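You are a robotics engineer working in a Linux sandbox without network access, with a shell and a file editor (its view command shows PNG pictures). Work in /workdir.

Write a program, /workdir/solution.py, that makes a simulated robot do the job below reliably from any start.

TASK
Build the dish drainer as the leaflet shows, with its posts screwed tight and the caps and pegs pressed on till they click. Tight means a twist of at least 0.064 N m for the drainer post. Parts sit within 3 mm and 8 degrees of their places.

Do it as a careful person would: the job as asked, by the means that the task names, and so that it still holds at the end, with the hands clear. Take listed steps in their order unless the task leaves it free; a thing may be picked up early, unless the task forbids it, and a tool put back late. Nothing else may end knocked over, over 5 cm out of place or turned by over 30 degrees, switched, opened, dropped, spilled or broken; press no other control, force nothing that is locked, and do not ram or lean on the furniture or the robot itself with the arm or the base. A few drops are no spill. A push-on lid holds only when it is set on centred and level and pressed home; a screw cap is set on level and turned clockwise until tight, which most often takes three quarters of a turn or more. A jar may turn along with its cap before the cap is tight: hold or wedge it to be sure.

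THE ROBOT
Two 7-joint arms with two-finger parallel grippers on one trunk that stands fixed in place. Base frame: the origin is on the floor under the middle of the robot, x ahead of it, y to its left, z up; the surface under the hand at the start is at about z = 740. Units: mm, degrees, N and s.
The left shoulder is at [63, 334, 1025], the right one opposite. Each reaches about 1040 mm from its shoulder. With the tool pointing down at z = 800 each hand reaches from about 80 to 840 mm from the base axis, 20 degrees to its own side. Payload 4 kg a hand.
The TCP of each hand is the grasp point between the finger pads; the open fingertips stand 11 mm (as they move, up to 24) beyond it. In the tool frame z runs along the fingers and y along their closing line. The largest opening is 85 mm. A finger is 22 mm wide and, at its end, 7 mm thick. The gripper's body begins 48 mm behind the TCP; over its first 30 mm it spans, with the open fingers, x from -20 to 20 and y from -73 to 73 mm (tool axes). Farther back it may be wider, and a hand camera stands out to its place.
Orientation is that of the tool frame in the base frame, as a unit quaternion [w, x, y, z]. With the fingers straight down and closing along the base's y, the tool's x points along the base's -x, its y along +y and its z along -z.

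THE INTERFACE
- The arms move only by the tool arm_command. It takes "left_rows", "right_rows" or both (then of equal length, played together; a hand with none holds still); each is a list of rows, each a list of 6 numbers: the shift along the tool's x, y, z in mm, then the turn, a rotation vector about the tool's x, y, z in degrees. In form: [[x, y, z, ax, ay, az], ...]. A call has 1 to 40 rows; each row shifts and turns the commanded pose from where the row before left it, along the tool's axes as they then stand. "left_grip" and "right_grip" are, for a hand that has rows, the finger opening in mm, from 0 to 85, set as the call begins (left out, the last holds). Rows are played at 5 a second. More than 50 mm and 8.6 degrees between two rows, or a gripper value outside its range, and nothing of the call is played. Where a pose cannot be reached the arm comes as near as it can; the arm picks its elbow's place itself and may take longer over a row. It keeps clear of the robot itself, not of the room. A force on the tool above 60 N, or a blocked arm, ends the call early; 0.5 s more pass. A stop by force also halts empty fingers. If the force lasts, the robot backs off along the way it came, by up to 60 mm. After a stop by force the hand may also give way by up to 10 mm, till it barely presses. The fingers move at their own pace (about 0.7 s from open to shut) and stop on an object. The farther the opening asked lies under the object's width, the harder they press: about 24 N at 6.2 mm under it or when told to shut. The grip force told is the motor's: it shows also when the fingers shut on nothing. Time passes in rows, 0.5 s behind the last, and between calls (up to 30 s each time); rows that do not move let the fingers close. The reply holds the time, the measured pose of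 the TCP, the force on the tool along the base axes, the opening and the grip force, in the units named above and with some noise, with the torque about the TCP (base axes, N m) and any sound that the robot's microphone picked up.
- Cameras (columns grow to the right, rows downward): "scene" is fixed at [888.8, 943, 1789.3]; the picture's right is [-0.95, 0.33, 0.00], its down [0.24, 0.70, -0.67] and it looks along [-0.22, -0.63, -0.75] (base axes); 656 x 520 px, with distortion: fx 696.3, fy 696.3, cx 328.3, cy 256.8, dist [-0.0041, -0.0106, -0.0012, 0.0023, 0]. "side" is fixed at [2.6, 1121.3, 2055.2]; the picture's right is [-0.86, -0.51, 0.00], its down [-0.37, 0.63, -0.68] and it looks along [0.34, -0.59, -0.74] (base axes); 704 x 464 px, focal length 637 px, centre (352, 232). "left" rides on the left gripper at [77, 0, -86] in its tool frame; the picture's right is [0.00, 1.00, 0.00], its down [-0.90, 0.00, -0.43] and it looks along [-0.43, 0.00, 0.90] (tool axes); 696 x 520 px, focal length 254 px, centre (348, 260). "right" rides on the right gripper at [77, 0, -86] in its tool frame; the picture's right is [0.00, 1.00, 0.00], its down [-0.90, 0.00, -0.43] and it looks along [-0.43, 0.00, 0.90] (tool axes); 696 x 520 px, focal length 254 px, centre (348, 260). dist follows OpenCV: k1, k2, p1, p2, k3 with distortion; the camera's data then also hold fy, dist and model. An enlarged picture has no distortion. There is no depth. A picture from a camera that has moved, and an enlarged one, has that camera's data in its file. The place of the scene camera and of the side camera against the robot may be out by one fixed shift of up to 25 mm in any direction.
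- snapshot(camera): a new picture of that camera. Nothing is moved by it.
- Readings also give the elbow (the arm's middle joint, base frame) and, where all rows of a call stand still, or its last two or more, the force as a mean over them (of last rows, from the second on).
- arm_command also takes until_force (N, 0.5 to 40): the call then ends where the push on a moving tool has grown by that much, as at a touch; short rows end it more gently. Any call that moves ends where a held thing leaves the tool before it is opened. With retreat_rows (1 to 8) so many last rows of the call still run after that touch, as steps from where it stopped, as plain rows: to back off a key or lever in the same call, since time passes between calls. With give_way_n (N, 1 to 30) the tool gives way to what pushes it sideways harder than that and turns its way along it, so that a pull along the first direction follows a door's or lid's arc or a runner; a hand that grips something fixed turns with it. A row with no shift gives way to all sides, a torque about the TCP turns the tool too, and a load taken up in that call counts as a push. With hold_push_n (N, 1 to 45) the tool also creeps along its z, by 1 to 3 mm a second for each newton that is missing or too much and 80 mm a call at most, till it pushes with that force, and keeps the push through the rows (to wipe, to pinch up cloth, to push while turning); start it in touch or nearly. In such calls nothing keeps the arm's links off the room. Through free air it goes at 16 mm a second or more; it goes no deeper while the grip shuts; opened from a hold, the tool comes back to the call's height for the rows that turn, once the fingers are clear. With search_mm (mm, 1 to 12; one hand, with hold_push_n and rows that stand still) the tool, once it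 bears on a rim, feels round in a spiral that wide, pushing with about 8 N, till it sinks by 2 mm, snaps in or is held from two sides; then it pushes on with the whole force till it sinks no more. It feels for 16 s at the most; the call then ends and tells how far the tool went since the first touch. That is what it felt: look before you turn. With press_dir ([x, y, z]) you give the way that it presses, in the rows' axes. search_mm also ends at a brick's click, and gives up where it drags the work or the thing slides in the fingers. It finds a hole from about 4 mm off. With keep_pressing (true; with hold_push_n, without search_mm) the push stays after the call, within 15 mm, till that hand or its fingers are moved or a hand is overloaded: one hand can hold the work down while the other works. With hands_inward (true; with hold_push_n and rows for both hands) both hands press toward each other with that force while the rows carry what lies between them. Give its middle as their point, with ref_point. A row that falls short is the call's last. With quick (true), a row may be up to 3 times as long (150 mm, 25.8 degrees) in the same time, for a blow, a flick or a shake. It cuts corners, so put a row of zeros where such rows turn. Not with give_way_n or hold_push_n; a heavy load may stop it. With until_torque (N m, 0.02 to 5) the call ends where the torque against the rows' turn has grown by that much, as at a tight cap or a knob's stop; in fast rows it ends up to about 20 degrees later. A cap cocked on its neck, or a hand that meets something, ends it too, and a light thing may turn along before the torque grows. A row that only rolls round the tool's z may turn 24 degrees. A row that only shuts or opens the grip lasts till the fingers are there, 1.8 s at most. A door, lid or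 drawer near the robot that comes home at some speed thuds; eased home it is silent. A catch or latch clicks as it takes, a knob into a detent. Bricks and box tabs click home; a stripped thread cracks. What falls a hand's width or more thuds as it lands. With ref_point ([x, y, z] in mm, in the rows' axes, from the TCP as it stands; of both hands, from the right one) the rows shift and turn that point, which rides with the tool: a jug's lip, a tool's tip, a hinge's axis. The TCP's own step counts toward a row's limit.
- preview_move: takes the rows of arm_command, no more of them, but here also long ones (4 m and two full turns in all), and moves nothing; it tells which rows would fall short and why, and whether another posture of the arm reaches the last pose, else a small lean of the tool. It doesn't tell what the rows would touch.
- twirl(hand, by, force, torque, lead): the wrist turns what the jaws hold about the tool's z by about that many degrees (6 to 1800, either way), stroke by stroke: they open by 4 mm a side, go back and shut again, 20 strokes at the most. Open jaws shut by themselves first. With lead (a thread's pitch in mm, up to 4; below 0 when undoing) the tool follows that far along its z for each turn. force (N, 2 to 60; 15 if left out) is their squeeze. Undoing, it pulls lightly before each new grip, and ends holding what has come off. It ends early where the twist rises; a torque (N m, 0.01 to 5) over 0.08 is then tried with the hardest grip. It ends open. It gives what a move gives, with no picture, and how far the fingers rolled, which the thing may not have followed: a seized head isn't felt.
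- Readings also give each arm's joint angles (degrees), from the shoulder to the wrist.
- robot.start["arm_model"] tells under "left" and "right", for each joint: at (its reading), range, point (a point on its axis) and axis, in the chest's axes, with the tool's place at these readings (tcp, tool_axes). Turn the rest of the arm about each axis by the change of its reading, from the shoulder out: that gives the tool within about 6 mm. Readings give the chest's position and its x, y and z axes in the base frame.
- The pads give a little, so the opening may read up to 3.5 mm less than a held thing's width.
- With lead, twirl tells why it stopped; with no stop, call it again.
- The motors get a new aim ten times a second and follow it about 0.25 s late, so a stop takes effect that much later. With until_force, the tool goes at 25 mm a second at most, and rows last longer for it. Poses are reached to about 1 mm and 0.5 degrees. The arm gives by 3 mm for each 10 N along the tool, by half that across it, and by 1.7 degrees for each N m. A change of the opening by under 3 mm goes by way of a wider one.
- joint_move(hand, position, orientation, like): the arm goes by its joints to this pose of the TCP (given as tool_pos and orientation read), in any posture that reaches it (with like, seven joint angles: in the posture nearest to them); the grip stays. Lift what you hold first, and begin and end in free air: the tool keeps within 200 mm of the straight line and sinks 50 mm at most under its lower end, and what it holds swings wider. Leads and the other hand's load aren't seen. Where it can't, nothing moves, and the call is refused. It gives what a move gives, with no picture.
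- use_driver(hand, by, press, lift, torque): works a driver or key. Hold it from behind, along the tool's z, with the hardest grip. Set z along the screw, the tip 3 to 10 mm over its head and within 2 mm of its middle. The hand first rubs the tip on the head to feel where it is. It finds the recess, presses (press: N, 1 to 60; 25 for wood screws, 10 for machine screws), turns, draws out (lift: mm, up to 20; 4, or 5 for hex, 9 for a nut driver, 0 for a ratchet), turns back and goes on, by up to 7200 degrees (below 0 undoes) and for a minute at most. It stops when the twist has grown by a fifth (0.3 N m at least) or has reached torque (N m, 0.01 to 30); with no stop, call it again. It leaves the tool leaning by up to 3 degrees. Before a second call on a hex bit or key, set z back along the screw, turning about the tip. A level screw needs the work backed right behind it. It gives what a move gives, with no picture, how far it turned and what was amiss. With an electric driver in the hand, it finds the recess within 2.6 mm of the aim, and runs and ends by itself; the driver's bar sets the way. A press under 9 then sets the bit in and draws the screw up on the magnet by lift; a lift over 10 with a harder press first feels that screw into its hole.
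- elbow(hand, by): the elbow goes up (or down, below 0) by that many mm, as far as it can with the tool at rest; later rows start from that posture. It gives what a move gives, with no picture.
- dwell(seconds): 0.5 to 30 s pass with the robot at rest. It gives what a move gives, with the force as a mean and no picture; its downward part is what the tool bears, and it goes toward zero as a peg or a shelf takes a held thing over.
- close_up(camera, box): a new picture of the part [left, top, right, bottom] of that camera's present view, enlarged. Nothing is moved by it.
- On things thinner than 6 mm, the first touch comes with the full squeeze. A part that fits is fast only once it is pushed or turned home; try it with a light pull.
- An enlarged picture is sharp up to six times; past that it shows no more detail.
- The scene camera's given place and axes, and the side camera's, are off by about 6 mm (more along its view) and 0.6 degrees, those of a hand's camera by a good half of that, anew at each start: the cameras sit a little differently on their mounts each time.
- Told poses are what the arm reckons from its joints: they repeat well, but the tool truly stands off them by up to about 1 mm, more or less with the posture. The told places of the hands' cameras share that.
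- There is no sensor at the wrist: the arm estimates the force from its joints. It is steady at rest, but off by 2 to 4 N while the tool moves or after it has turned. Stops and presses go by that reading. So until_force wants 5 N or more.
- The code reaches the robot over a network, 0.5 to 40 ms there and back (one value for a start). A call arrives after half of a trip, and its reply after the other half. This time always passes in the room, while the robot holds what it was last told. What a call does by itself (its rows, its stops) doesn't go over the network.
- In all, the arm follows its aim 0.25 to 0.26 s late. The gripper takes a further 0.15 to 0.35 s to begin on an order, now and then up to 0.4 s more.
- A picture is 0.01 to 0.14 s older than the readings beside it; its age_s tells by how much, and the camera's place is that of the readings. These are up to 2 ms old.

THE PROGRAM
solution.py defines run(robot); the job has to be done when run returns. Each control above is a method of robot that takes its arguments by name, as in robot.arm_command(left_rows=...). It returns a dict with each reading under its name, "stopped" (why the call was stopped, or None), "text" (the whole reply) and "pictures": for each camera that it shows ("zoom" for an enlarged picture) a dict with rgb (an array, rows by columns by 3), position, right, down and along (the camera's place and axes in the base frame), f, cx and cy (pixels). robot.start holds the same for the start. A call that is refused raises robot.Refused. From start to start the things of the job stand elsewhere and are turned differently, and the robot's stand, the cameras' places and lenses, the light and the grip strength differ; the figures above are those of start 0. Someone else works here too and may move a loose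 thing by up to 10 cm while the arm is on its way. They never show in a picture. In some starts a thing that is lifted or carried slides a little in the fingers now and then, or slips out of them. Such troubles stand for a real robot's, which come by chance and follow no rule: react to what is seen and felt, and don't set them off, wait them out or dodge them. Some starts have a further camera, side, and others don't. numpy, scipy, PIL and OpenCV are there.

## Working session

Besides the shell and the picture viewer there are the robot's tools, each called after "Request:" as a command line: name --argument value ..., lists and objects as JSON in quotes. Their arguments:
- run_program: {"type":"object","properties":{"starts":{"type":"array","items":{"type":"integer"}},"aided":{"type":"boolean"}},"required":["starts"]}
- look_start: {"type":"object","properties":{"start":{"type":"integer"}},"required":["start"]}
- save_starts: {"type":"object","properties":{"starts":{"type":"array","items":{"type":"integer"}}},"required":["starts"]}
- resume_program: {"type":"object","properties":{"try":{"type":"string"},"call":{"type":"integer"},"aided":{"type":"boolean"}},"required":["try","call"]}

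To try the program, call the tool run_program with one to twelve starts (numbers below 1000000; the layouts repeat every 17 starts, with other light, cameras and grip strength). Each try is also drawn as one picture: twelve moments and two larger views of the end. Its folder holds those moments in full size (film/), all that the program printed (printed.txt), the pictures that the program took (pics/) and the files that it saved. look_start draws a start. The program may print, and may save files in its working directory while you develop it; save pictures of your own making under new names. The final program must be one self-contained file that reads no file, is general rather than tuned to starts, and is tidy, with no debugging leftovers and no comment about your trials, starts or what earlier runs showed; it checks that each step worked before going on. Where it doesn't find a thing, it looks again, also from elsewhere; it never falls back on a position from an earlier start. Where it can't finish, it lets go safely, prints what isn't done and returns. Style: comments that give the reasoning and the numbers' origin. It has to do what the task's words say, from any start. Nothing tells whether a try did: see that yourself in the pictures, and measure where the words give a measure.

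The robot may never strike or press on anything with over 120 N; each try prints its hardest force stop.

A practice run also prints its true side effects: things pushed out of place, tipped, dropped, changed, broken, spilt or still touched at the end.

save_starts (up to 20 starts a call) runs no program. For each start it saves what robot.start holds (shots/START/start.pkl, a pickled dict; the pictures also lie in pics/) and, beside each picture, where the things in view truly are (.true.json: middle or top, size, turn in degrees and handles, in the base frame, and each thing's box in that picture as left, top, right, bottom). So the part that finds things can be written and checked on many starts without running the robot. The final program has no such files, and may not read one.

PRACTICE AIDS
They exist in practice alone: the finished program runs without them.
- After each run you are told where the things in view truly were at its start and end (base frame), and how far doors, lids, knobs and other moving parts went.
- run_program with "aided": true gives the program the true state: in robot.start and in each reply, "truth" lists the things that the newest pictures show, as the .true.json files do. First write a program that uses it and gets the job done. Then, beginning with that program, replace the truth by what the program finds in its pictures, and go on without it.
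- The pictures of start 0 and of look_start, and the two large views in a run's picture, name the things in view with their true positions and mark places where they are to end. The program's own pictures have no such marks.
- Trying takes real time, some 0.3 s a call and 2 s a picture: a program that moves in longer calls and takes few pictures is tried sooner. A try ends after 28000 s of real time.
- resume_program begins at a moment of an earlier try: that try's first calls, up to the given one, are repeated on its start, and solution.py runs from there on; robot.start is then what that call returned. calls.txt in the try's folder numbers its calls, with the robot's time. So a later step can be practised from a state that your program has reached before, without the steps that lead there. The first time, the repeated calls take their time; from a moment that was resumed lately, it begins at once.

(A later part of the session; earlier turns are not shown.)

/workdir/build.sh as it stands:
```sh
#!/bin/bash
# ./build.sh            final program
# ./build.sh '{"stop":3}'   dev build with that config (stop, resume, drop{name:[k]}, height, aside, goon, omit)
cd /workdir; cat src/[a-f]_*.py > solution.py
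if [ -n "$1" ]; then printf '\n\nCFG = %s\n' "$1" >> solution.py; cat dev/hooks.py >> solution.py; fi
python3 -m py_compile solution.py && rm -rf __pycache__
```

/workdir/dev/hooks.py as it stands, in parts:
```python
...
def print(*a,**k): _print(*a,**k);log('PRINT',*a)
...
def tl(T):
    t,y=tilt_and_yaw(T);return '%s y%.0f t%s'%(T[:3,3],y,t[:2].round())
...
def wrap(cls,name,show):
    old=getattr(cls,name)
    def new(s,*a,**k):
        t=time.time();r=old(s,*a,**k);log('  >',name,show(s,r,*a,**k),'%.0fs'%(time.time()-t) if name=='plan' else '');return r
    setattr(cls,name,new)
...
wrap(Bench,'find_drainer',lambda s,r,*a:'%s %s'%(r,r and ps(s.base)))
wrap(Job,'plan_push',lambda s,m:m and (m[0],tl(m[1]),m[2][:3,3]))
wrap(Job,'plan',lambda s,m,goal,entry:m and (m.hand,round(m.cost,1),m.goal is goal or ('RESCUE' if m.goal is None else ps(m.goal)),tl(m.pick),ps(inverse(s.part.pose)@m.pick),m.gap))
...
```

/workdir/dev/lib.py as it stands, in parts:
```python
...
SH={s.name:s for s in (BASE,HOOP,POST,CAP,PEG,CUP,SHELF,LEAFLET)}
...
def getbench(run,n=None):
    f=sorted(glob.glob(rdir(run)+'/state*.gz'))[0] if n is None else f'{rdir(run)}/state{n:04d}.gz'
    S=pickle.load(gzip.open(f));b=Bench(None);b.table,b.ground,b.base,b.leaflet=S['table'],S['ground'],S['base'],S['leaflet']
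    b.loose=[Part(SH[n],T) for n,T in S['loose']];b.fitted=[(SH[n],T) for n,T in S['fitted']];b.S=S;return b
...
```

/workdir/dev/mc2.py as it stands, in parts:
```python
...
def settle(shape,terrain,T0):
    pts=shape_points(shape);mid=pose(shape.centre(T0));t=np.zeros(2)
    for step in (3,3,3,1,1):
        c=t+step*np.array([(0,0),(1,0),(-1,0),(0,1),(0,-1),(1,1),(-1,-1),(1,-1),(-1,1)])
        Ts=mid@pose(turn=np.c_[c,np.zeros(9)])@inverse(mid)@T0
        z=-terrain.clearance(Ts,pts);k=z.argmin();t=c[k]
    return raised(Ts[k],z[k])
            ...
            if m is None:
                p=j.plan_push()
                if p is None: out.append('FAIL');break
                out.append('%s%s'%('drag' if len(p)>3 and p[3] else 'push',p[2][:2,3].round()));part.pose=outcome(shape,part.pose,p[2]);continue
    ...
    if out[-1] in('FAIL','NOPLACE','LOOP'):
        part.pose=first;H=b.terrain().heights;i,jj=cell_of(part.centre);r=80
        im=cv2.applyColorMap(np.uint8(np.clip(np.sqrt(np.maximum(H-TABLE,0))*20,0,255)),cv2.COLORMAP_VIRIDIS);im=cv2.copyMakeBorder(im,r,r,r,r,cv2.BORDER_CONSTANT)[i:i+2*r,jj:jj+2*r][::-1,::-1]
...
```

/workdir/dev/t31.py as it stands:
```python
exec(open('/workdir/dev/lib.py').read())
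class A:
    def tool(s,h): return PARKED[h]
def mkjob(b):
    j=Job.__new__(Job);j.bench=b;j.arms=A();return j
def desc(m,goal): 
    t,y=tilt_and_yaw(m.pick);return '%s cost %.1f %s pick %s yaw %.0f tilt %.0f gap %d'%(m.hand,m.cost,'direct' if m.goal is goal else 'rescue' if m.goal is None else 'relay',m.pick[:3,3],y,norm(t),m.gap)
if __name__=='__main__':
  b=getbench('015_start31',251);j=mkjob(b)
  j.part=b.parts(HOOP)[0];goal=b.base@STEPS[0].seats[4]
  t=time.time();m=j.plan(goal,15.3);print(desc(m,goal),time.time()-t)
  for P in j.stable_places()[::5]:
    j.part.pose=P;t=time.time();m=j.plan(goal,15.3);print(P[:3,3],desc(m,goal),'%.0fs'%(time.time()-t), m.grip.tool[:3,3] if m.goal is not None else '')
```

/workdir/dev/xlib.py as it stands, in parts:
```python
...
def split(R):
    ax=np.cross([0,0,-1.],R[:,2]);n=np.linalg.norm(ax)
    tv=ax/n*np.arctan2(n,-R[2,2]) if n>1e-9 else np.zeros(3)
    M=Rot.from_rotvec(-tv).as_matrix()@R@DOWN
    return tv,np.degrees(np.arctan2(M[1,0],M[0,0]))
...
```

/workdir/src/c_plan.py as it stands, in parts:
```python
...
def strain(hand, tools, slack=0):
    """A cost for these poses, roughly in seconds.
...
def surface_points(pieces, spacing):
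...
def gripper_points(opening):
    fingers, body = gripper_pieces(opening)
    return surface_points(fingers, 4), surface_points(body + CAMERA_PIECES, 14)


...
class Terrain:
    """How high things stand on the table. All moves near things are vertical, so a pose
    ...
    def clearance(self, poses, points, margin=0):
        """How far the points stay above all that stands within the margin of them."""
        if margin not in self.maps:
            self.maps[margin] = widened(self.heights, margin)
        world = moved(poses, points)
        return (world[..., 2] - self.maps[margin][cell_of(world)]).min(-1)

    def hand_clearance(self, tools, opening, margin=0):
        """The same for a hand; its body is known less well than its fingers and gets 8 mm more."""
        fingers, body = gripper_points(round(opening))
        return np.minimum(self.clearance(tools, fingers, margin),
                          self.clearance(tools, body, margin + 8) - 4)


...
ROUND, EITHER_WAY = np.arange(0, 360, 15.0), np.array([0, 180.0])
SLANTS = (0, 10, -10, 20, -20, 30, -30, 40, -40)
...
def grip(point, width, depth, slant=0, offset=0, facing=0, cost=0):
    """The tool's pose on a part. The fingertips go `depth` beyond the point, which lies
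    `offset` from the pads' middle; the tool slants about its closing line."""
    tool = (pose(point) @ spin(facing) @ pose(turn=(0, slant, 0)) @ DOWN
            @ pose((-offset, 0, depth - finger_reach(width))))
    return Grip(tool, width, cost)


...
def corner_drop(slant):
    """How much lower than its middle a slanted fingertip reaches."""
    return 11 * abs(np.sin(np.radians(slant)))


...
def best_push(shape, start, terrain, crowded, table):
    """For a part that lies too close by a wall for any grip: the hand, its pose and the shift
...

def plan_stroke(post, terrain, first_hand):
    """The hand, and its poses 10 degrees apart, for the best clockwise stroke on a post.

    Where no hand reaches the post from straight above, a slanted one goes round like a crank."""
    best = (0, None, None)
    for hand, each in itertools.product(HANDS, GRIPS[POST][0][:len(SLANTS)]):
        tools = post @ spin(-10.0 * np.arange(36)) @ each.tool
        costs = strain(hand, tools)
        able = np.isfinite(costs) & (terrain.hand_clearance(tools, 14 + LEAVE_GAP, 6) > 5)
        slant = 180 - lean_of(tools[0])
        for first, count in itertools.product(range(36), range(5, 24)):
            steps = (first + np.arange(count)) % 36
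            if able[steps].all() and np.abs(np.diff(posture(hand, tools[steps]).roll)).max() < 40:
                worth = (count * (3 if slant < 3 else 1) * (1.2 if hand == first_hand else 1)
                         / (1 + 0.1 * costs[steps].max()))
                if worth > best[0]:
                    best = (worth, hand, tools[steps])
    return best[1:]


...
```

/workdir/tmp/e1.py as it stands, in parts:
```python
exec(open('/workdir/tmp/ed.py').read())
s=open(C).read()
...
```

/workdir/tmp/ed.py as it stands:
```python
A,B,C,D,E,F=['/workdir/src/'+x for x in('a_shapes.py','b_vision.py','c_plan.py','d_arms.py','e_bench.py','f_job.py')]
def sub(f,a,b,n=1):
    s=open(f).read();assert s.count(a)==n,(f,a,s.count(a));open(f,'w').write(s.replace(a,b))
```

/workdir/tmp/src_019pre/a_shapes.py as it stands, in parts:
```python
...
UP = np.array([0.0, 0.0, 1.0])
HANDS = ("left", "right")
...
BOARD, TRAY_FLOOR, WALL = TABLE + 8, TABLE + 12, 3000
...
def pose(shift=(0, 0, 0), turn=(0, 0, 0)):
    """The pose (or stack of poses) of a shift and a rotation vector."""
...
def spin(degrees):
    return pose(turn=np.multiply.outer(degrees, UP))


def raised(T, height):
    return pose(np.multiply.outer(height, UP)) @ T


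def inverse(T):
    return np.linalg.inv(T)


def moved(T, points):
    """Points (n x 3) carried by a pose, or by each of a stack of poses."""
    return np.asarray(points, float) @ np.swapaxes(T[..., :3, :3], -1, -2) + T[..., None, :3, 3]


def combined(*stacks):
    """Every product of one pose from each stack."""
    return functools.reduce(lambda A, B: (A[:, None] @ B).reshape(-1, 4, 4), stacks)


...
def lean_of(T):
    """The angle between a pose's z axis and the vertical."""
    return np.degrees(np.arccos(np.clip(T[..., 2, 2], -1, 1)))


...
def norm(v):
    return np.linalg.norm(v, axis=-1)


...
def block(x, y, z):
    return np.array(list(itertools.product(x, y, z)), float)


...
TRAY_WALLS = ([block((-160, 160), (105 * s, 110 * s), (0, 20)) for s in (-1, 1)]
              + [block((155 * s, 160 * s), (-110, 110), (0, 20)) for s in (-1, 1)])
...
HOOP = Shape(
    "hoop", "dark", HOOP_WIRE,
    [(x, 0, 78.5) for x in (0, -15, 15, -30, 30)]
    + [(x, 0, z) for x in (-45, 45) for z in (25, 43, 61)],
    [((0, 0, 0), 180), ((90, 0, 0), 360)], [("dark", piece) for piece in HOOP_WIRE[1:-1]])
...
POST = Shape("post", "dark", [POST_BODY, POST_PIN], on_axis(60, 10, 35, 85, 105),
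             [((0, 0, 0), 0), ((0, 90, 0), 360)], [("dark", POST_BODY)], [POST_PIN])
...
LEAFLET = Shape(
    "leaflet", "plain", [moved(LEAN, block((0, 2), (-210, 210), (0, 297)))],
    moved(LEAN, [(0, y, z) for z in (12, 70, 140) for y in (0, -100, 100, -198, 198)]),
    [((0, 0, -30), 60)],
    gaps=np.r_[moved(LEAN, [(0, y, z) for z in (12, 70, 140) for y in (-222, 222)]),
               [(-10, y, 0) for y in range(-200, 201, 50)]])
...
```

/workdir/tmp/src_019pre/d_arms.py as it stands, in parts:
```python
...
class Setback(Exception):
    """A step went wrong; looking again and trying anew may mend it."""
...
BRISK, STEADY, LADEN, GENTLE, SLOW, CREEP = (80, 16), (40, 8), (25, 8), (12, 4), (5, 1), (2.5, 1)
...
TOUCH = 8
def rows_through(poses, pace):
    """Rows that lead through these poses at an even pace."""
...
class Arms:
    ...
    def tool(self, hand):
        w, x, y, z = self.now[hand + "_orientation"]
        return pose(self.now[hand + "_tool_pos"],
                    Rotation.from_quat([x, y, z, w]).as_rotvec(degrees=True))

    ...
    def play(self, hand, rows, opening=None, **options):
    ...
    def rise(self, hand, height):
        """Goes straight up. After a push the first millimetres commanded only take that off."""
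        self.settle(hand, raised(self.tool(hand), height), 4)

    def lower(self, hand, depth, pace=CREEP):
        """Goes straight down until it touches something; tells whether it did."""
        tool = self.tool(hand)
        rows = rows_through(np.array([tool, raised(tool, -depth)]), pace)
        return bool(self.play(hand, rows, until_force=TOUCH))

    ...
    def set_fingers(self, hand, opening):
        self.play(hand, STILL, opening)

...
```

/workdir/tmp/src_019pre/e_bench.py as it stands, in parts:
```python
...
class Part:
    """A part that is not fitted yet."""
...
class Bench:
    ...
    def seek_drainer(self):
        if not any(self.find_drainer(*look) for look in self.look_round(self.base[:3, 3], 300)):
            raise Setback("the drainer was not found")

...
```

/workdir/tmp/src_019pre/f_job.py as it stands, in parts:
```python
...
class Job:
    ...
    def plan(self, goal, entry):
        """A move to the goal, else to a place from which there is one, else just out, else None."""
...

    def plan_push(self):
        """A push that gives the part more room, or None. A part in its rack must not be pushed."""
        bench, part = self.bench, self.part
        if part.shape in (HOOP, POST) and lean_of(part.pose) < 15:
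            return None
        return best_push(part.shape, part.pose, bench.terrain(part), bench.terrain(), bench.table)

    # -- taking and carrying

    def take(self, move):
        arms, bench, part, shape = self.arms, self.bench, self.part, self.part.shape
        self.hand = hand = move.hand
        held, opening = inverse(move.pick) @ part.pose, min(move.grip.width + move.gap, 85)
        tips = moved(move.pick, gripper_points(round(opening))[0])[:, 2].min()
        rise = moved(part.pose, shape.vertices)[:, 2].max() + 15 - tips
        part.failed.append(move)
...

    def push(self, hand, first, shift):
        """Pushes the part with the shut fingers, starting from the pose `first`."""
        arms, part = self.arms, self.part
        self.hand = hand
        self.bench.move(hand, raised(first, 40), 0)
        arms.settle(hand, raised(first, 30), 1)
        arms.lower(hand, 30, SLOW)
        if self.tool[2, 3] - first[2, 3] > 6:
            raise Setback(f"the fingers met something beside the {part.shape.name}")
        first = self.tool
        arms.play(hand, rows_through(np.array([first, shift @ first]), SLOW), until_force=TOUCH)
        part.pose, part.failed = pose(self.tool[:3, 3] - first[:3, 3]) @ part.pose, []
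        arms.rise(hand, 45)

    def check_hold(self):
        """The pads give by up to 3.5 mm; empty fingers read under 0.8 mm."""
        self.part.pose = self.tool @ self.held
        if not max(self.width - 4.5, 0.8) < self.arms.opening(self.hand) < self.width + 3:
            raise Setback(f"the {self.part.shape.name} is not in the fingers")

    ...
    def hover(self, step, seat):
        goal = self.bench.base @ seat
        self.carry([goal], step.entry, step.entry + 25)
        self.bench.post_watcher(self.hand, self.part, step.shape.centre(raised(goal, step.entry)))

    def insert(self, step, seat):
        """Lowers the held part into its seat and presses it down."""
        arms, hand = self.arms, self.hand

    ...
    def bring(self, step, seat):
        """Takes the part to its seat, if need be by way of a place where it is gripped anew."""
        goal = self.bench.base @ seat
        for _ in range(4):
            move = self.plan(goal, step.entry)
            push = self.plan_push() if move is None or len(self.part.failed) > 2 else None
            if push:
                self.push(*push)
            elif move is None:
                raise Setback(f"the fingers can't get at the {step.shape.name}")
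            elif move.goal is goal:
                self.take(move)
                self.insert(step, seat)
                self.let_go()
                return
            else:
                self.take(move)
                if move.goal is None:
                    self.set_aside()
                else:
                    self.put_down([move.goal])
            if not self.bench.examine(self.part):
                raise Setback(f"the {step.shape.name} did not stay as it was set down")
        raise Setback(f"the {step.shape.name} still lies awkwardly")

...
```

View /workdir/tmp/mc201.png

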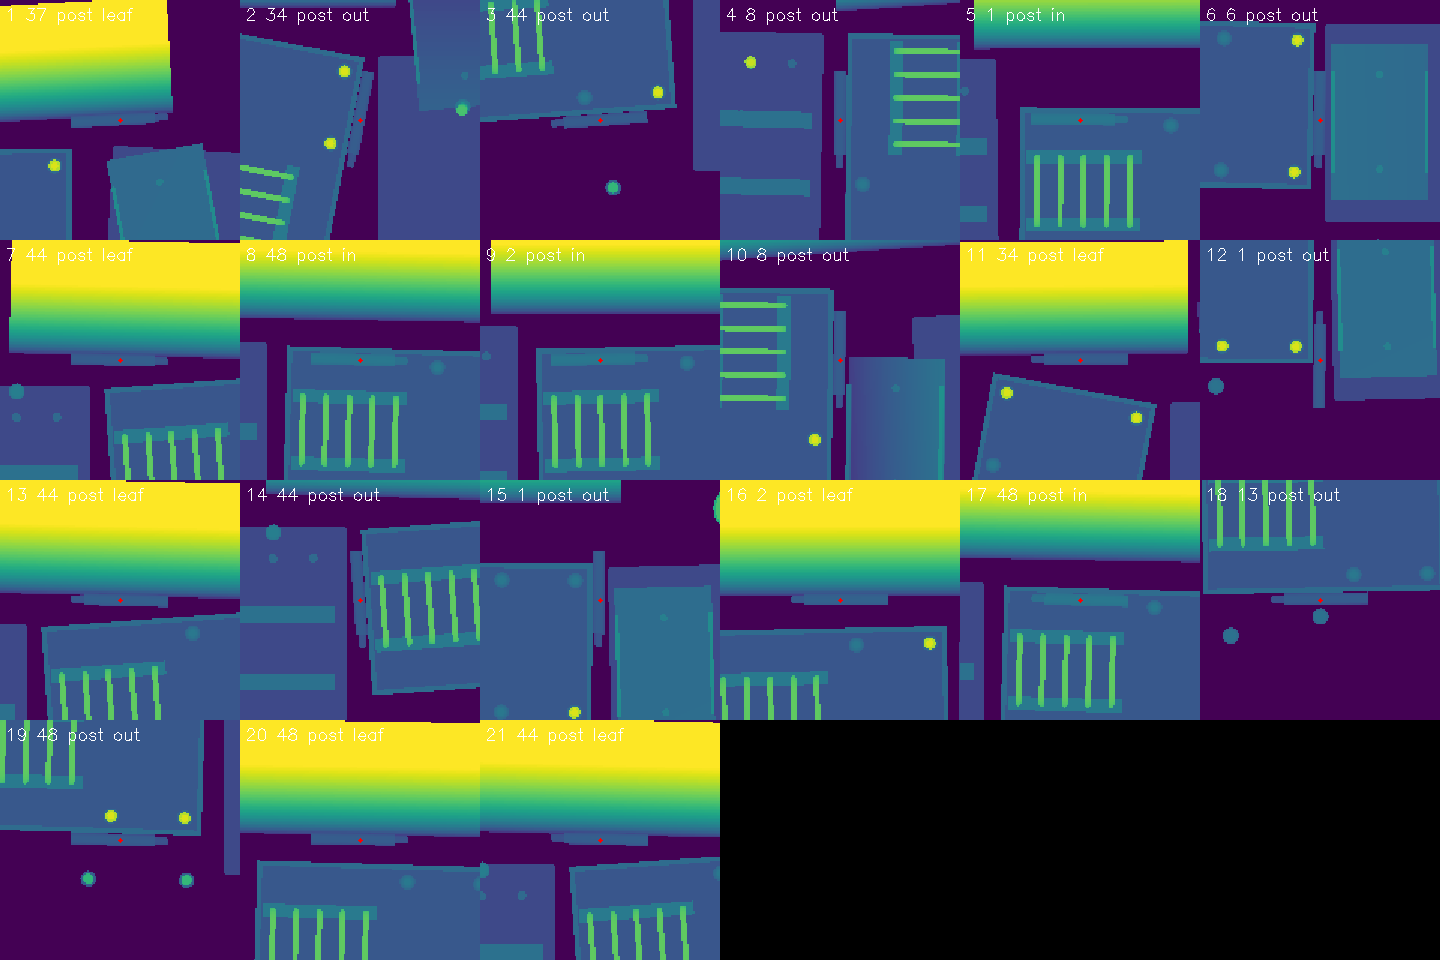

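View /workdir/tmp/mc202.png

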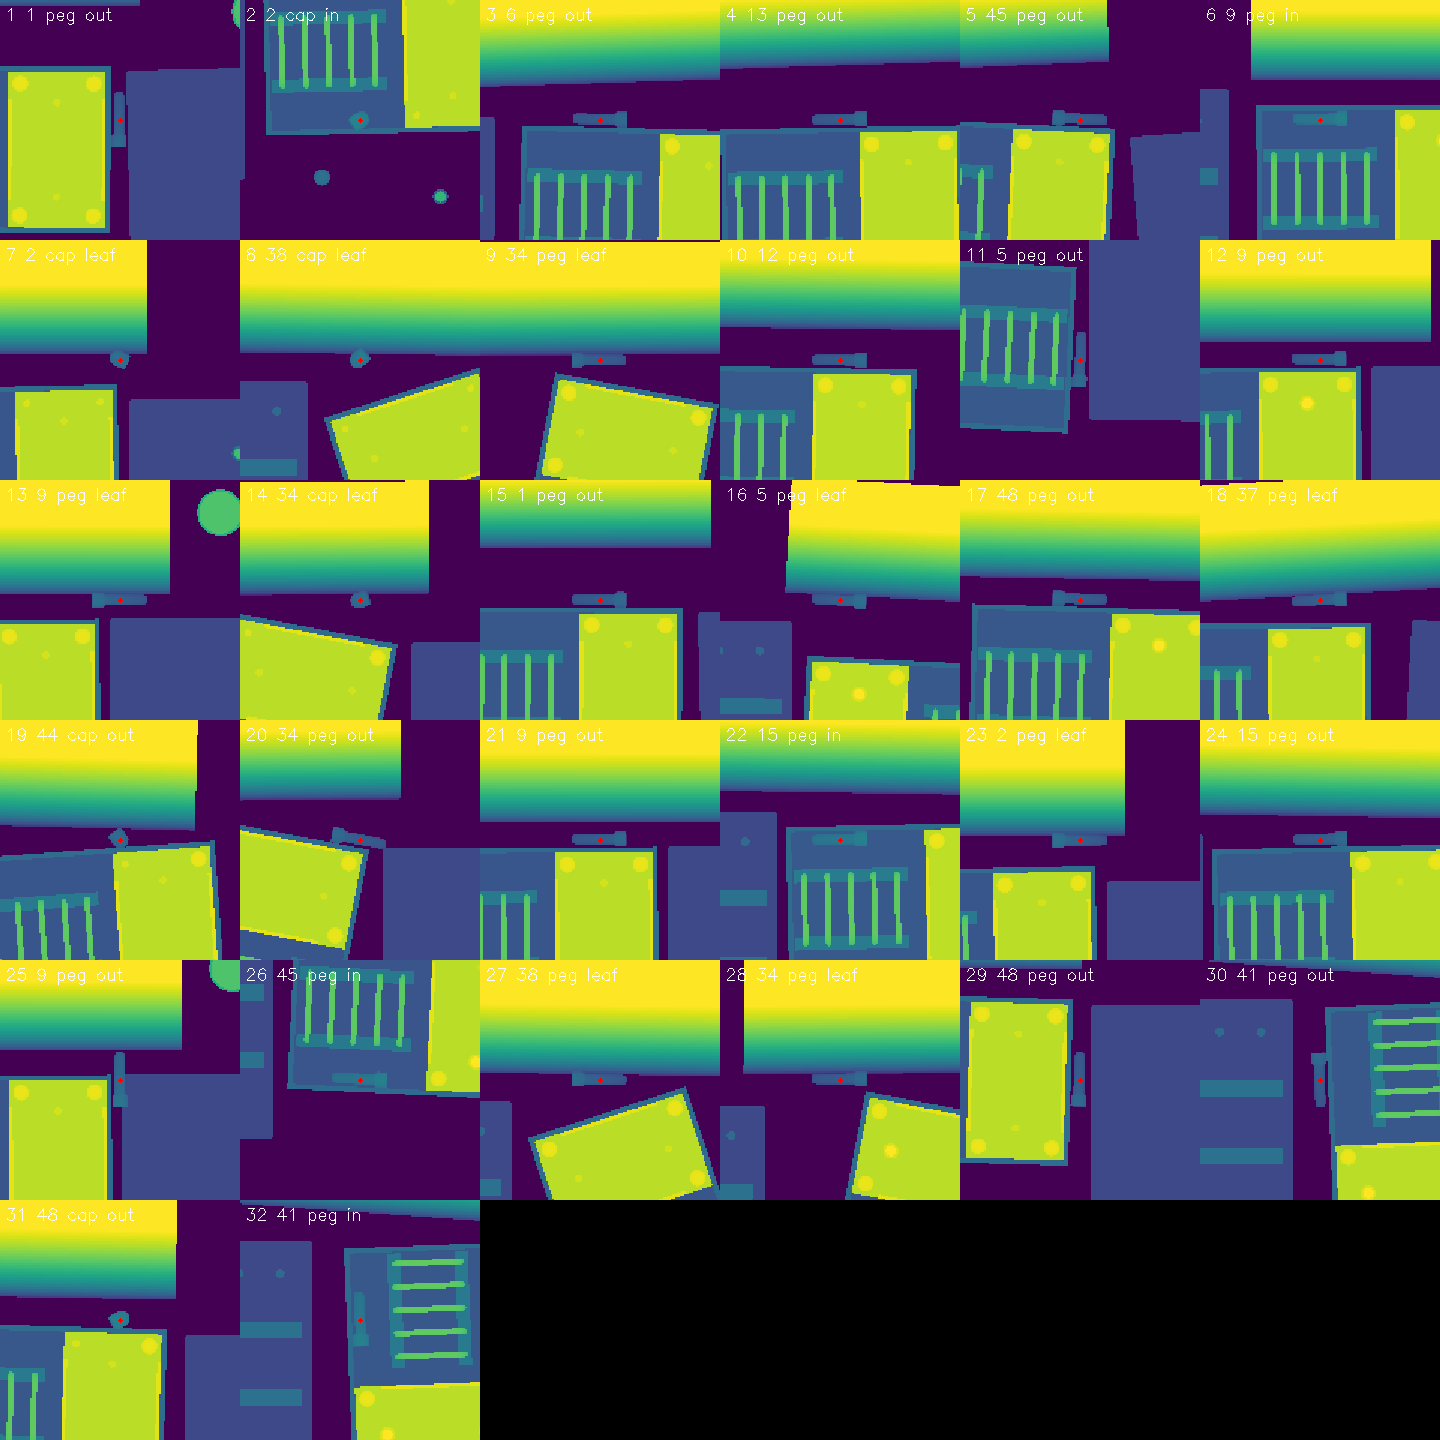

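```bash
cd /workdir; cat > tmp/e2.py <<'EOF'
exec(open('/workdir/tmp/ed.py').read())
sub(C,'''def plan_stroke(''','''# Grips on the tray's rim, which is 5 mm thick and stands 8 mm above the tray's floor.
RIM_GRIPS = combined(
    np.r_[pose(block(range(-120, 121, 20), (-107.5, 107.5), (20,))),
          pose(block((-157.5, 157.5), range(-60, 61, 20), (20,)), 90 * UP)], spin(EITHER_WAY),
    np.array([grip((0, 0, 0), 5, 7 - corner_drop(slant), slant).tool for slant in SLANTS[:5]]))
RIM_OPENING = 19


def best_pull(base, cores, terrain, crowded):
    """For a part with these cores that lies too close beside the drainer: the hand, its pose on
    the rim and the shift that takes the drainer away, or None. Only `crowded` has the drainer."""
    lengths = np.arange(0, 91, 6.0)
    shifts = pose(np.multiply.outer(lengths, spin(np.arange(0, 360, 5))[:, :3, 0]))
    rim = moved(raised(base, 3), surface_points(TRAY_WALLS, 8))
    free = np.minimum.accumulate(terrain.clearance(shifts, rim, 4) > 0)
    beside = np.abs(moved(inverse(shifts @ base), cores)[..., :2]) - (160, 110)
    # At 95 mm from the tray, even the hand's body has room beside the shelf.
    gaps = np.minimum(norm(np.maximum(beside, 0)).min(-1), 95)
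    worths = free * (gaps - gaps[0] - lengths[:, None] / 4) * (gaps[0] > 0)
    shift, tools = shifts.reshape(-1, 4, 4)[worths.argmax()], base @ RIM_GRIPS
    clear = np.minimum(crowded.hand_clearance(tools, RIM_OPENING),
                       terrain.hand_clearance(shift @ tools, RIM_OPENING)) > 0
    # A pull that passes the drainer's middle by far would twist it out of the pads.
    lever = np.abs(np.cross(tools[:, :3, 3] - base[:3, 3], shift[:3, 3])[:, 2]) / 2000
    costs = np.where(clear, [strain(hand, tools) + strain(hand, shift @ tools) + lever
                             for hand in HANDS], np.inf)
    side, best = np.unravel_index(costs.argmin(), costs.shape)
    able = worths.max() > 12 and np.isfinite(costs.min())
    return (HANDS[side], tools[best], shift) if able else None


def plan_stroke(''')
s=open(F).read()
a=s.index("    def plan_push(self):");b=s.index("    # -- taking and carrying")
s=s[:a]+'''    def plan_pull(self):
        """A pull on the drainer that gives the part more room, or None."""
        bench, part = self.bench, self.part
        others = [(each.shape, each.pose) for each in bench.loose if each is not part]
        terrain = Terrain(np.float32(np.where(bench.table, bench.ground, WALL)),
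                          others + [(LEAFLET, bench.leaflet)])
        return best_pull(bench.base, moved(part.pose, part.shape.cores), terrain, bench.terrain())

    def plan_push(self):
        """A push that gives the part more room, or None. A part in its rack must not be pushed."""
        bench, part = self.bench, self.part
        if part.shape in (HOOP, POST) and lean_of(part.pose) < 15:
            return None
        return best_push(part.shape, part.pose, bench.terrain(part), bench.terrain(), bench.table)

'''+s[b:]
a=s.index("    def push(self, hand, first, shift):");b=s.index("    def check_hold(self):")
s=s[:a]+'''    def slide(self, hand, first, shift, opening, force):
        """Lowers the fingers to the pose `first`, shuts them, and makes this shift along the table
        unless it takes more than the force. Returns the shift that was made."""
        arms, self.hand = self.arms, hand
        self.bench.move(hand, raised(first, 40), opening)
        arms.settle(hand, raised(first, 30), 1)
        arms.lower(hand, 30, SLOW)
        if self.tool[2, 3] - first[2, 3] > 5:
            raise Setback(f"the fingers met something beside the {self.part.shape.name}")
        arms.set_fingers(hand, 0)
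        first = self.tool
        arms.play(hand, rows_through(np.array([first, shift @ first]), SLOW), until_force=force)
        shift = pose(self.tool[:3, 3] - first[:3, 3])
        arms.set_fingers(hand, opening)
        arms.rise(hand, 45)
        return shift

    def make_room(self):
        """Draws the drainer away from the part, or else pushes the part; tells whether it did."""
        bench, part = self.bench, self.part
        pull = self.plan_pull()
        push = None if pull else self.plan_push()
        if pull:
            bench.strayed = True
            bench.base = self.slide(*pull, RIM_OPENING, 20) @ bench.base
            bench.seek_drainer()
        elif push:
            part.pose = self.slide(*push, 0, TOUCH) @ part.pose
        else:
            return False
        part.failed = []
        return True

'''+s[b:]
open(F,'w').write(s)
sub(F,'''        goal = self.bench.base @ seat
        for _ in range(4):
            move = self.plan(goal, step.entry)
            push = self.plan_push() if move is None or len(self.part.failed) > 2 else None
            if push:
                self.push(*push)
            elif move is None:''','''        for _ in range(4):
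            goal = self.bench.base @ seat
            move = self.plan(goal, step.entry)
            if (move is None or len(self.part.failed) > 2) and self.make_room():
                pass
            elif move is None:''')
sub('/workdir/dev/hooks.py',"wrap(Job,'plan_push',","wrap(Job,'plan_pull',lambda s,m:m and (m[0],tl(m[1]),m[2][:3,3]))\nwrap(Job,'plan_push',")
sub('/workdir/dev/mc2.py',"""                p=j.plan_push()
""","""                p=j.plan_pull()
                if p: out.append('pull%s'%p[2][:2,3].round());b.base=p[2]@b.base;goal=p[2]@goal;continue
                p=j.plan_push()
""")
sub('/workdir/dev/mc2.py',"part.pose=first;H=","H=")
EOF
python3 tmp/e2.py
(python3 dev/mc2.py 201 70 post > tmp/mc201.txt 2>&1 &  python3 dev/mc2.py 202 70 cap peg > tmp/mc202.txt 2>&1; wait); grep -cE "FAIL|LOOP" tmp/mc20[12].txt; cat tmp/mc201.txt;  grep -E "FAIL|LOOP|Error" tmp/mc202.txt
```

```text
tmp/mc201.txt:8
tmp/mc202.txt:32
start1 post leaf 3 [ 701. -124.  747.] base [ -2. 202.] pull[-17.   6.] push[-46.  79.] direct23 4s
start37 post leaf 3 [ 574. -280.  748.] base [231. 209.] pull[-60.   5.] push[-37.  33.] direct31 3s
start38 post in 2 [536. -15. 759.] base [146.  -1.] push[  2. -28.] push[-39. -41.] relay33 7s
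start34 post out 3 [ 658. -132.  747.] base [  74. -191.] pull[19. 70.] direct24 1s
start9 post out 0 [554. -10. 747.] base [  2. 187.] pull[-68.  25.] relay13 2s
start44 post out 2 [ 499. -189.  747.] base [  57. -120.] push[-12. -40.] FAIL 4s
start2 post out 1 [573.  47. 747.] base [ 24. 161.] pull[-42.   0.] relay13 2s
start41 post out 1 [303. 221. 747.] base [  80. -165.] pull[-12. -46.] relay11 3s
start34 post leaf 1 [800. 124. 747.] base [200. 154.] pull[-28.  10.] push[ -1. 154.] relay13 3s
start13 post leaf 1 [685.  96. 747.] base [-116.  205.] pull[-18.   0.] push[-43. -80.] direct23 3s
start15 post out 0 [420. -53. 747.] base [  90. -149.] pull[30.  0.] direct24 2s
start37 post out 2 [322. 113. 754.] base [-170. -101.] rescue8 1s
start6 post in 2 [535.  41. 763.] base [-24.  96.] direct26 0s
start13 post out 2 [619.  25. 747.] base [-47. 137.] pull[-18.   0.] direct29 1s
start2 post leaf 3 [602. -95. 748.] base [187. 189.] pull[-44.  20.] push[-38.  31.] direct26 4s
start48 post out 3 [406.  53. 747.] base [-170.  -98.] rescue13 1s
start8 post out 0 [502. 233. 747.] base [ -46. -119.] push[-62.  12.] FAIL 4s
start34 post out 0 [586. 126. 747.] base [-18. 139.] pull[-26. -15.] relay15 2s
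start6 post out 3 [557. -64. 747.] base [102. 207.] pull[-87.  23.] direct24 1s
start38 post leaf 1 [595. -18. 748.] base [274.   8.] pull[-60. -50.] push[-57. -79.] direct22 3s
start45 post out 0 [408.  37. 747.] base [ -62. -178.] pull[ 58. -16.] direct23 2s
start1 post in 1 [612. -50. 759.] base [-82.  96.] FAIL 2s
start6 post out 2 [ 418. -150.  748.] base [198.  -9.] pull[-8. 29.] push[-62.  12.] rescue15 4s
start48 post leaf 0 [ 642. -122.  747.] base [-11. 190.] pull[-47.  -8.] push[ -42. -148.] relay16 3s
start12 post leaf 3 [ 652. -176.  747.] base [211. 159.] rescue9 1s
start2 post out 2 [386. 236. 747.] base [-170.  -63.] push[-70.  -2.] relay23 7s
start44 post leaf 3 [751.  23. 748.] base [-124.  187.] pull[-41.  11.] push[  5. 196.] relay12 3s
start37 post out 1 [ 305. -151.  747.] base [  95. -143.] pull[24.  0.] rescue7 2s
start37 post out 2 [ 544. -173.  747.] base [118. 209.] pull[-90.   0.] relay15 3s
start48 post in 3 [596. -58. 759.] base [-65.  96.] FAIL 2s
start1 post leaf 1 [ 701. -143.  748.] base [ 17. 202.] pull[-17.   6.] push[-60. -86.] direct21 3s
start2 post in 1 [546. 146. 759.] base [-76.  96.] FAIL 2s
start6 post out 3 [436. 189. 747.] base [-170.   -7.] push[-91.   2.] rescue11 2s
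start41 post out 1 [570. 151. 747.] base [-211.  -37.] pull[-42.   0.] relay18 2s
start5 post out 0 [541. -22. 747.] base [ 107. -137.] pull[-18.   2.] direct31 1s
start13 post out 2 [ 622. -129.  747.] base [107. 137.] pull[-18.   0.] rescue11 2s
start1 post out 0 [ 635. -243.  747.] base [118. 136.] pull[-17.   6.] direct31 1s
start8 post out 2 [520.  -6. 747.] base [-67. 120.] push[-34.  -9.] FAIL 3s
start12 post out 3 [406. 210. 748.] base [-170.  -94.] rescue11 1s
start34 post leaf 3 [801. -36. 747.] base [235. -32.] pull[-28.  39.] push[-10. -18.] push[-16. -13.] push[-41. -26.] rescue15 5s
start9 post out 3 [314.  52. 747.] base [ -86. -120.] push[-31. -55.] direct29 2s
start38 post out 3 [240.  15. 747.] base [-127.  119.] rescue8 1s
start6 post out 3 [319. -25. 747.] base [  48. -120.] push[-28. 116.] rescue9 2s
start1 post out 3 [ 411. -300.  747.] base [ 193. -111.] pull[ 6. 23.] rescue17 1s
start37 post out 3 [304.   2. 747.] base [ -59. -143.] pull[24.  0.] relay12 7s
start37 post leaf 0 [ 570. -212.  748.] base [163. 212.] pull[-66.   6.] push[-69. 105.] relay12 5s
start44 post leaf 3 [749. -60. 748.] base [-41. 179.] pull[-41.  11.] push[-41. -81.] direct24 3s
start1 post out 2 [397. -54. 747.] base [ -55. -195.] pull[75. 20.] direct24 1s
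start1 post out 2 [ 396. -172.  747.] base [  62. -195.] push[-14.  54.] pull[75. 20.] direct24 3s
start48 post out 3 [ 616. -200.  747.] base [ 67. 167.] pull[-47.  -8.] relay16 6s
start8 post leaf 0 [662. -77. 747.] base [-247.  210.] pull[-36.  21.] push[  12. -182.] direct24 3s
start45 post out 1 [641. -80. 747.] base [ 57. 143.] pull[-24.   2.] direct26 1s
start44 post out 3 [620.  46. 747.] base [-187.   18.] pull[  2. -18.] push[-133.  -10.] direct28 2s
start1 post out 1 [ 579. -301.  747.] base [193.  58.] pull[ 6. 23.] rescue14 1s
start2 post leaf 3 [602.  52. 749.] base [ 20. 191.] pull[-42.   0.] push[-41. -89.] direct24 3s
start45 post out 3 [496. 153. 747.] base [-187.  -36.] pull[ -2. -18.] push[-62. -13.] rescue11 3s
start48 post in 2 [596. -63. 759.] base [-59.  95.] push[ -2. -21.] FAIL 4s
start34 post out 2 [422. -44. 747.] base [-192.  -70.] pull[ 21. -12.] relay14 5s
start13 post out 0 [381. -20. 747.] base [   6. -197.] pull[77. 14.] relay14 2s
start37 post leaf 1 [ 576. -312.  747.] base [257. 151.] rescue14 1s
start12 post out 1 [ 374. -100.  747.] base [ 141. -120.] rescue9 1s
start48 post out 3 [ 378. -168.  747.] base [  52. -120.] push[ -4. -21.] FAIL 4s
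start48 post leaf 1 [642. -99. 747.] base [-35. 190.] pull[-47.  -8.] push[ -46. -161.] relay15 3s
start1 post in 2 [ 506. -277.  759.] base [146.  -9.] push[-19.   9.] rescue14 3s
start44 post leaf 1 [751.   5. 747.] base [-105.  185.] pull[-41.  11.] push[ -44. -111.] direct24 2s
start34 post out 1 [ 518. -105.  747.] base [ -69. -191.] pull[19. 70.] direct23 1s
start9 post out 3 [411. 136. 747.] base [-169.  -23.] push[-70.  -0.] rescue7 2s
start48 post leaf 2 [645.  27. 748.] base [-161.  189.] pull[-47.  -8.] push[  3. 147.] rescue11 3s
start5 post out 1 [331.  50. 755.] base [170.  94.] rescue7 1s
start13 post out 3 [381. -48. 747.] base [  34. -197.] pull[77. 14.] rescue6 2s
start1 peg out 0 [ 556. -303.  748.] base [172.  41.] push[-161.    1.] FAIL 3s
start2 cap in 1 [359. 102. 763.] base [-36. -93.] FAIL 4s
start6 peg out 0 [562.  73. 748.] base [-57. 122.] push[ 11. -33.] FAIL 4s
start13 peg out 0 [622. -20. 748.] base [ -2. 122.] push[  6. -20.] FAIL 4s
start45 peg out 1 [ 641. -136.  748.] base [113. 122.] push[22. 17.] push[19.  9.] FAIL 5s
start9 peg in 1 [527.  43. 760.] base [-76.  93.] push[  3. -28.] FAIL 4s
start2 cap leaf 0 [601. -93. 753.] base [164. 145.] FAIL 4s
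start38 cap leaf 0 [595.  49. 757.] base [221.  42.] FAIL 3s
start34 peg leaf 0 [799.  21. 748.] base [188.  57.] FAIL 2s
start12 peg out 1 [617. -22. 748.] base [ 58. 122.] FAIL 2s
start5 peg out 0 [ 396. -295.  748.] base [-172.   12.] push[-28.  -1.] FAIL 4s
start9 peg out 1 [ 557. -137.  748.] base [105. 122.] FAIL 2s
start9 peg leaf 0 [ 572. -220.  750.] base [188. 136.] FAIL 2s
start34 cap leaf 1 [799. -88. 750.] base [209. -50.] FAIL 3s
start1 peg out 0 [ 638. -181.  748.] base [ 49. 122.] push[ -0. -21.] FAIL 4s
start5 peg leaf 1 [609. -11. 749.] base [ 122. -187.] FAIL 2s
start48 peg out 1 [ 621. -105.  748.] base [-19. 122.] push[  4. -28.] FAIL 3s
start37 peg leaf 0 [ 565. -148.  749.] base [ 93. 141.] FAIL 2s
start44 cap out 2 [ 739. -150.  750.] base [ 35. 122.] FAIL 4s
start34 peg out 0 [ 754. -125.  748.] base [172. -95.] FAIL 2s
start9 peg out 0 [ 557. -115.  748.] base [ 83. 122.] FAIL 2s
start15 peg in 0 [628. 132. 760.] base [-89.  93.] push[  2. -21.] FAIL 3s
start2 peg leaf 0 [601. -70. 750.] base [141. 145.] FAIL 2s
start15 peg out 1 [659.  59. 748.] base [-16. 122.] push[  6. -20.] FAIL 4s
start9 peg out 0 [ 540. -205.  753.] base [172. 105.] FAIL 2s
start45 peg in 1 [435.  52. 759.] base [-65. -93.] FAIL 2s
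start38 peg leaf 0 [594.   1. 749.] base [206.  -4.] FAIL 2s
start34 peg leaf 1 [799. 114. 748.] base [171. 148.] push[-12. -17.] FAIL 3s
start48 peg out 0 [ 498. -291.  748.] base [172.   5.] push[-147.    4.] FAIL 2s
start41 peg out 1 [461. 230. 748.] base [ -64. -122.] push[31. 16.] FAIL 3s
start48 cap out 2 [ 618. -221.  761.] base [ 98. 122.] FAIL 4s
start41 peg in 1 [465. 201. 760.] base [-67. -93.] push[-21.   1.] FAIL 4s
```

```bash
cd /workdir; grep -c pull tmp/mc202.txt; cat > dev/t70.py <<'EOF'
exec(open('/workdir/dev/t31.py').read().split("if __name__")[0])
def load(seed,k):
    run,stop,name,first,loose,fitted,goal=pickle.load(open('/workdir/tmp/fail%s_%s.pkl'%(seed,k),'rb'))
    b=getbench(run);b.loose=[Part(SH[n],T) for n,T in loose];b.fitted=[(SH[n],T) for n,T in fitted];p=Part(SH[name],first);b.loose.append(p)
    j=mkjob(b);j.part=p;return j,b,p,goal
if __name__=='__main__':
  for k in sys.argv[2:]:
    j,b,p,goal=load(sys.argv[1],k)
    tools=b.base@RIM_GRIPS;ter=b.terrain()
    f,bd=gripper_points(RIM_OPENING)
    cf=ter.clearance(tools,f);cb=ter.clearance(tools,bd,8)-4
    print(k,p.shape.name,len(tools),(cf>0).sum(),(cb>0).sum(),((cf>0)&(cb>0)).sum(),[np.isfinite(strain(h,tools[(cf>0)&(cb>0)])).sum() for h in HANDS], j.plan_pull() is not None)
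    print(RIM_GRIPS[(cf>0)&(cb>0)][:,:3,3].round().tolist())
EOF
python3 dev/t70.py 202 4 10 12 17
```

```text
0
4 peg 400 124 4 0 [np.int64(0), np.int64(0)] False
[]
10 peg 400 140 4 0 [np.int64(0), np.int64(0)] False
[]
12 peg 400 140 3 0 [np.int64(0), np.int64(0)] False
[]
17 peg 400 106 3 0 [np.int64(0), np.int64(0)] False
[]
```

```bash
cd /workdir; cat > tmp/e3.py <<'EOF'
exec(open('/workdir/tmp/ed.py').read())
sub(C,'''# Grips on the tray's rim, which is 5 mm thick and stands 8 mm above the tray's floor.
RIM_GRIPS = combined(
    np.r_[pose(block(range(-120, 121, 20), (-107.5, 107.5), (20,))),
          pose(block((-157.5, 157.5), range(-60, 61, 20), (20,)), 90 * UP)], spin(EITHER_WAY),
''','''# Grips on the tray's rim, which is 5 mm thick and stands 8 mm above the tray's floor. The hand
# may have to lean away from the hoops.
RIM_GRIPS = combined(
    np.r_[pose(block(range(-140, 141, 20), (-107.5, 107.5), (20,))),
          pose(block((-157.5, 157.5), range(-60, 61, 20), (20,)), 90 * UP)],
    pose(turn=[(lean, 0, 0) for lean in (0, 10, -10, 20, -20)]), spin(EITHER_WAY),
''')
EOF
python3 tmp/e3.py; python3 dev/t70.py 202 4 10 12 17 | cut -c1-400
(python3 dev/mc2.py 201 70 post > tmp/mc201.txt 2>&1 &  python3 dev/mc2.py 202 70 cap peg > tmp/mc202.txt 2>&1; wait); grep -cE "FAIL|LOOP" tmp/mc20[12].txt;  grep -hE "FAIL|LOOP|Error" tmp/mc20[12].txt
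```

```text
4 peg 2200 410 254 213 [np.int64(105), np.int64(71)] True
[[-147.0, -108.0, 39.0], [-140.0, -110.0, 37.0], [-137.0, -111.0, 38.0], [-143.0, -111.0, 38.0], [-133.0, -111.0, 39.0], [-147.0, -111.0, 39.0], [-140.0, -110.0, 37.0], [-143.0, -111.0, 38.0], [-137.0, -111.0, 38.0], [-147.0, -111.0, 39.0], [-133.0, -111.0, 39.0], [-140.0, -113.0, 36.0], [-137.0, -114.0, 37.0], [-143.0, -114.0, 37.0], [-133.0, -114.0, 38.0], [-147.0, -114.0, 38.0], [-140.0, -113.0
10 peg 2200 480 191 171 [np.int64(73), np.int64(52)] True
[[-143.0, -108.0, 39.0], [-147.0, -108.0, 39.0], [-147.0, -108.0, 39.0], [-140.0, -110.0, 37.0], [-137.0, -111.0, 38.0], [-143.0, -111.0, 38.0], [-133.0, -111.0, 39.0], [-147.0, -111.0, 39.0], [-140.0, -110.0, 37.0], [-143.0, -111.0, 38.0], [-137.0, -111.0, 38.0], [-147.0, -111.0, 39.0], [-133.0, -111.0, 39.0], [-140.0, -113.0, 36.0], [-137.0, -114.0, 37.0], [-143.0, -114.0, 37.0], [-133.0, -114.0
12 peg 2200 480 137 122 [np.int64(28), np.int64(49)] True
[[-143.0, -108.0, 39.0], [-147.0, -108.0, 39.0], [-147.0, -108.0, 39.0], [-140.0, -110.0, 37.0], [-137.0, -111.0, 38.0], [-143.0, -111.0, 38.0], [-133.0, -111.0, 39.0], [-147.0, -111.0, 39.0], [-140.0, -110.0, 37.0], [-143.0, -111.0, 38.0], [-137.0, -111.0, 38.0], [-147.0, -111.0, 39.0], [-133.0, -111.0, 39.0], [-140.0, -113.0, 36.0], [-137.0, -114.0, 37.0], [-143.0, -114.0, 37.0], [-133.0, -114.0
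17 peg 2200 366 136 121 [np.int64(38), np.int64(49)] True
[[-147.0, -108.0, 39.0], [-147.0, -108.0, 39.0], [-140.0, -110.0, 37.0], [-137.0, -111.0, 38.0], [-143.0, -111.0, 38.0], [-133.0, -111.0, 39.0], [-147.0, -111.0, 39.0], [-140.0, -110.0, 37.0], [-143.0, -111.0, 38.0], [-137.0, -111.0, 38.0], [-147.0, -111.0, 39.0], [-133.0, -111.0, 39.0], [-140.0, -113.0, 36.0], [-137.0, -114.0, 37.0], [-143.0, -114.0, 37.0], [-133.0, -114.0, 38.0], [-147.0, -114.0
tmp/mc201.txt:6
tmp/mc202.txt:12
start44 post out 2 [ 499. -189.  747.] base [  57. -120.] push[-12. -40.] FAIL 5s
start8 post out 0 [502. 233. 747.] base [ -46. -119.] push[-62.  12.] FAIL 4s
start1 post in 1 [612. -50. 759.] base [-82.  96.] FAIL 2s
start48 post in 3 [596. -58. 759.] base [-65.  96.] FAIL 2s
start2 post in 1 [546. 146. 759.] base [-76.  96.] FAIL 2s
start48 post in 2 [596. -63. 759.] base [-59.  95.] push[ -2. -21.] FAIL 5s
start2 cap in 1 [359. 102. 763.] base [-36. -93.] FAIL 4s
start9 peg in 1 [527.  43. 760.] base [-76.  93.] push[  3. -28.] FAIL 4s
start34 peg leaf 0 [799.  21. 748.] base [223.  24.] pull[-28.  39.] FAIL 3s
start5 peg out 0 [ 396. -295.  748.] base [-172.   12.] push[-28.  -1.] FAIL 4s
start34 cap leaf 1 [799. -88. 750.] base [244. -84.] pull[-28.  39.] FAIL 7s
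start5 peg leaf 1 [609. -11. 749.] base [ 122. -205.] pull[-18.   2.] push[ -8. -19.] push[-10. -19.] push[-0. 28.] push[-16. -14.] LOOP 9s
start15 peg in 0 [628. 132. 760.] base [-89.  93.] push[  2. -21.] FAIL 4s
start45 peg in 1 [435.  52. 759.] base [-65. -93.] FAIL 3s
start38 peg leaf 0 [594.   1. 749.] base [264. -18.] pull[-60.  -5.] push[-10. -34.] push[-10. -18.] push[-10. -18.] FAIL 10s
start34 peg leaf 1 [799. 114. 748.] base [196. 164.] pull[-28. -10.] push[-17. -30.] FAIL 4s
start48 cap out 2 [ 618. -221.  761.] base [ 88. 169.] pull[-47.  -8.] FAIL 7s
start41 peg in 1 [465. 201. 760.] base [-67. -93.] push[-21.   1.] FAIL 4s
```

```bash
cd /workdir; python3 - <<'EOF'
import cv2,numpy as np
a=cv2.imread('tmp/mc201.png');b=cv2.imread('tmp/mc202.png');cv2.imwrite('tmp/a.png',np.vstack([a,b]))
EOF
```

```text
(no output)
```

View /workdir/tmp/a.png

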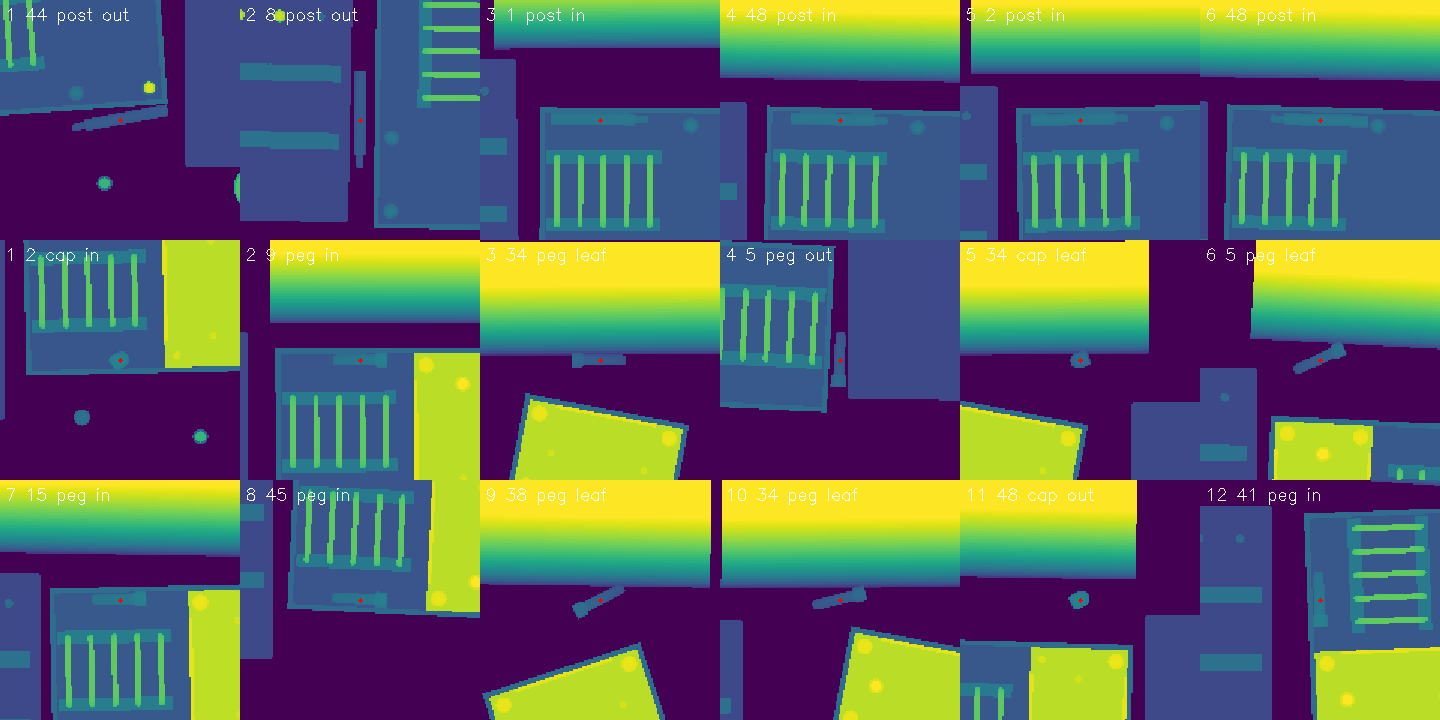

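```bash
cd /workdir; ./build.sh '{"resume":"/workdir/runs/018_start44/state0558.gz","stop":10}'; awk 'length>100{print FILENAME": "FNR}' src/*.py
```

```text
src/c_plan.py: 433
```

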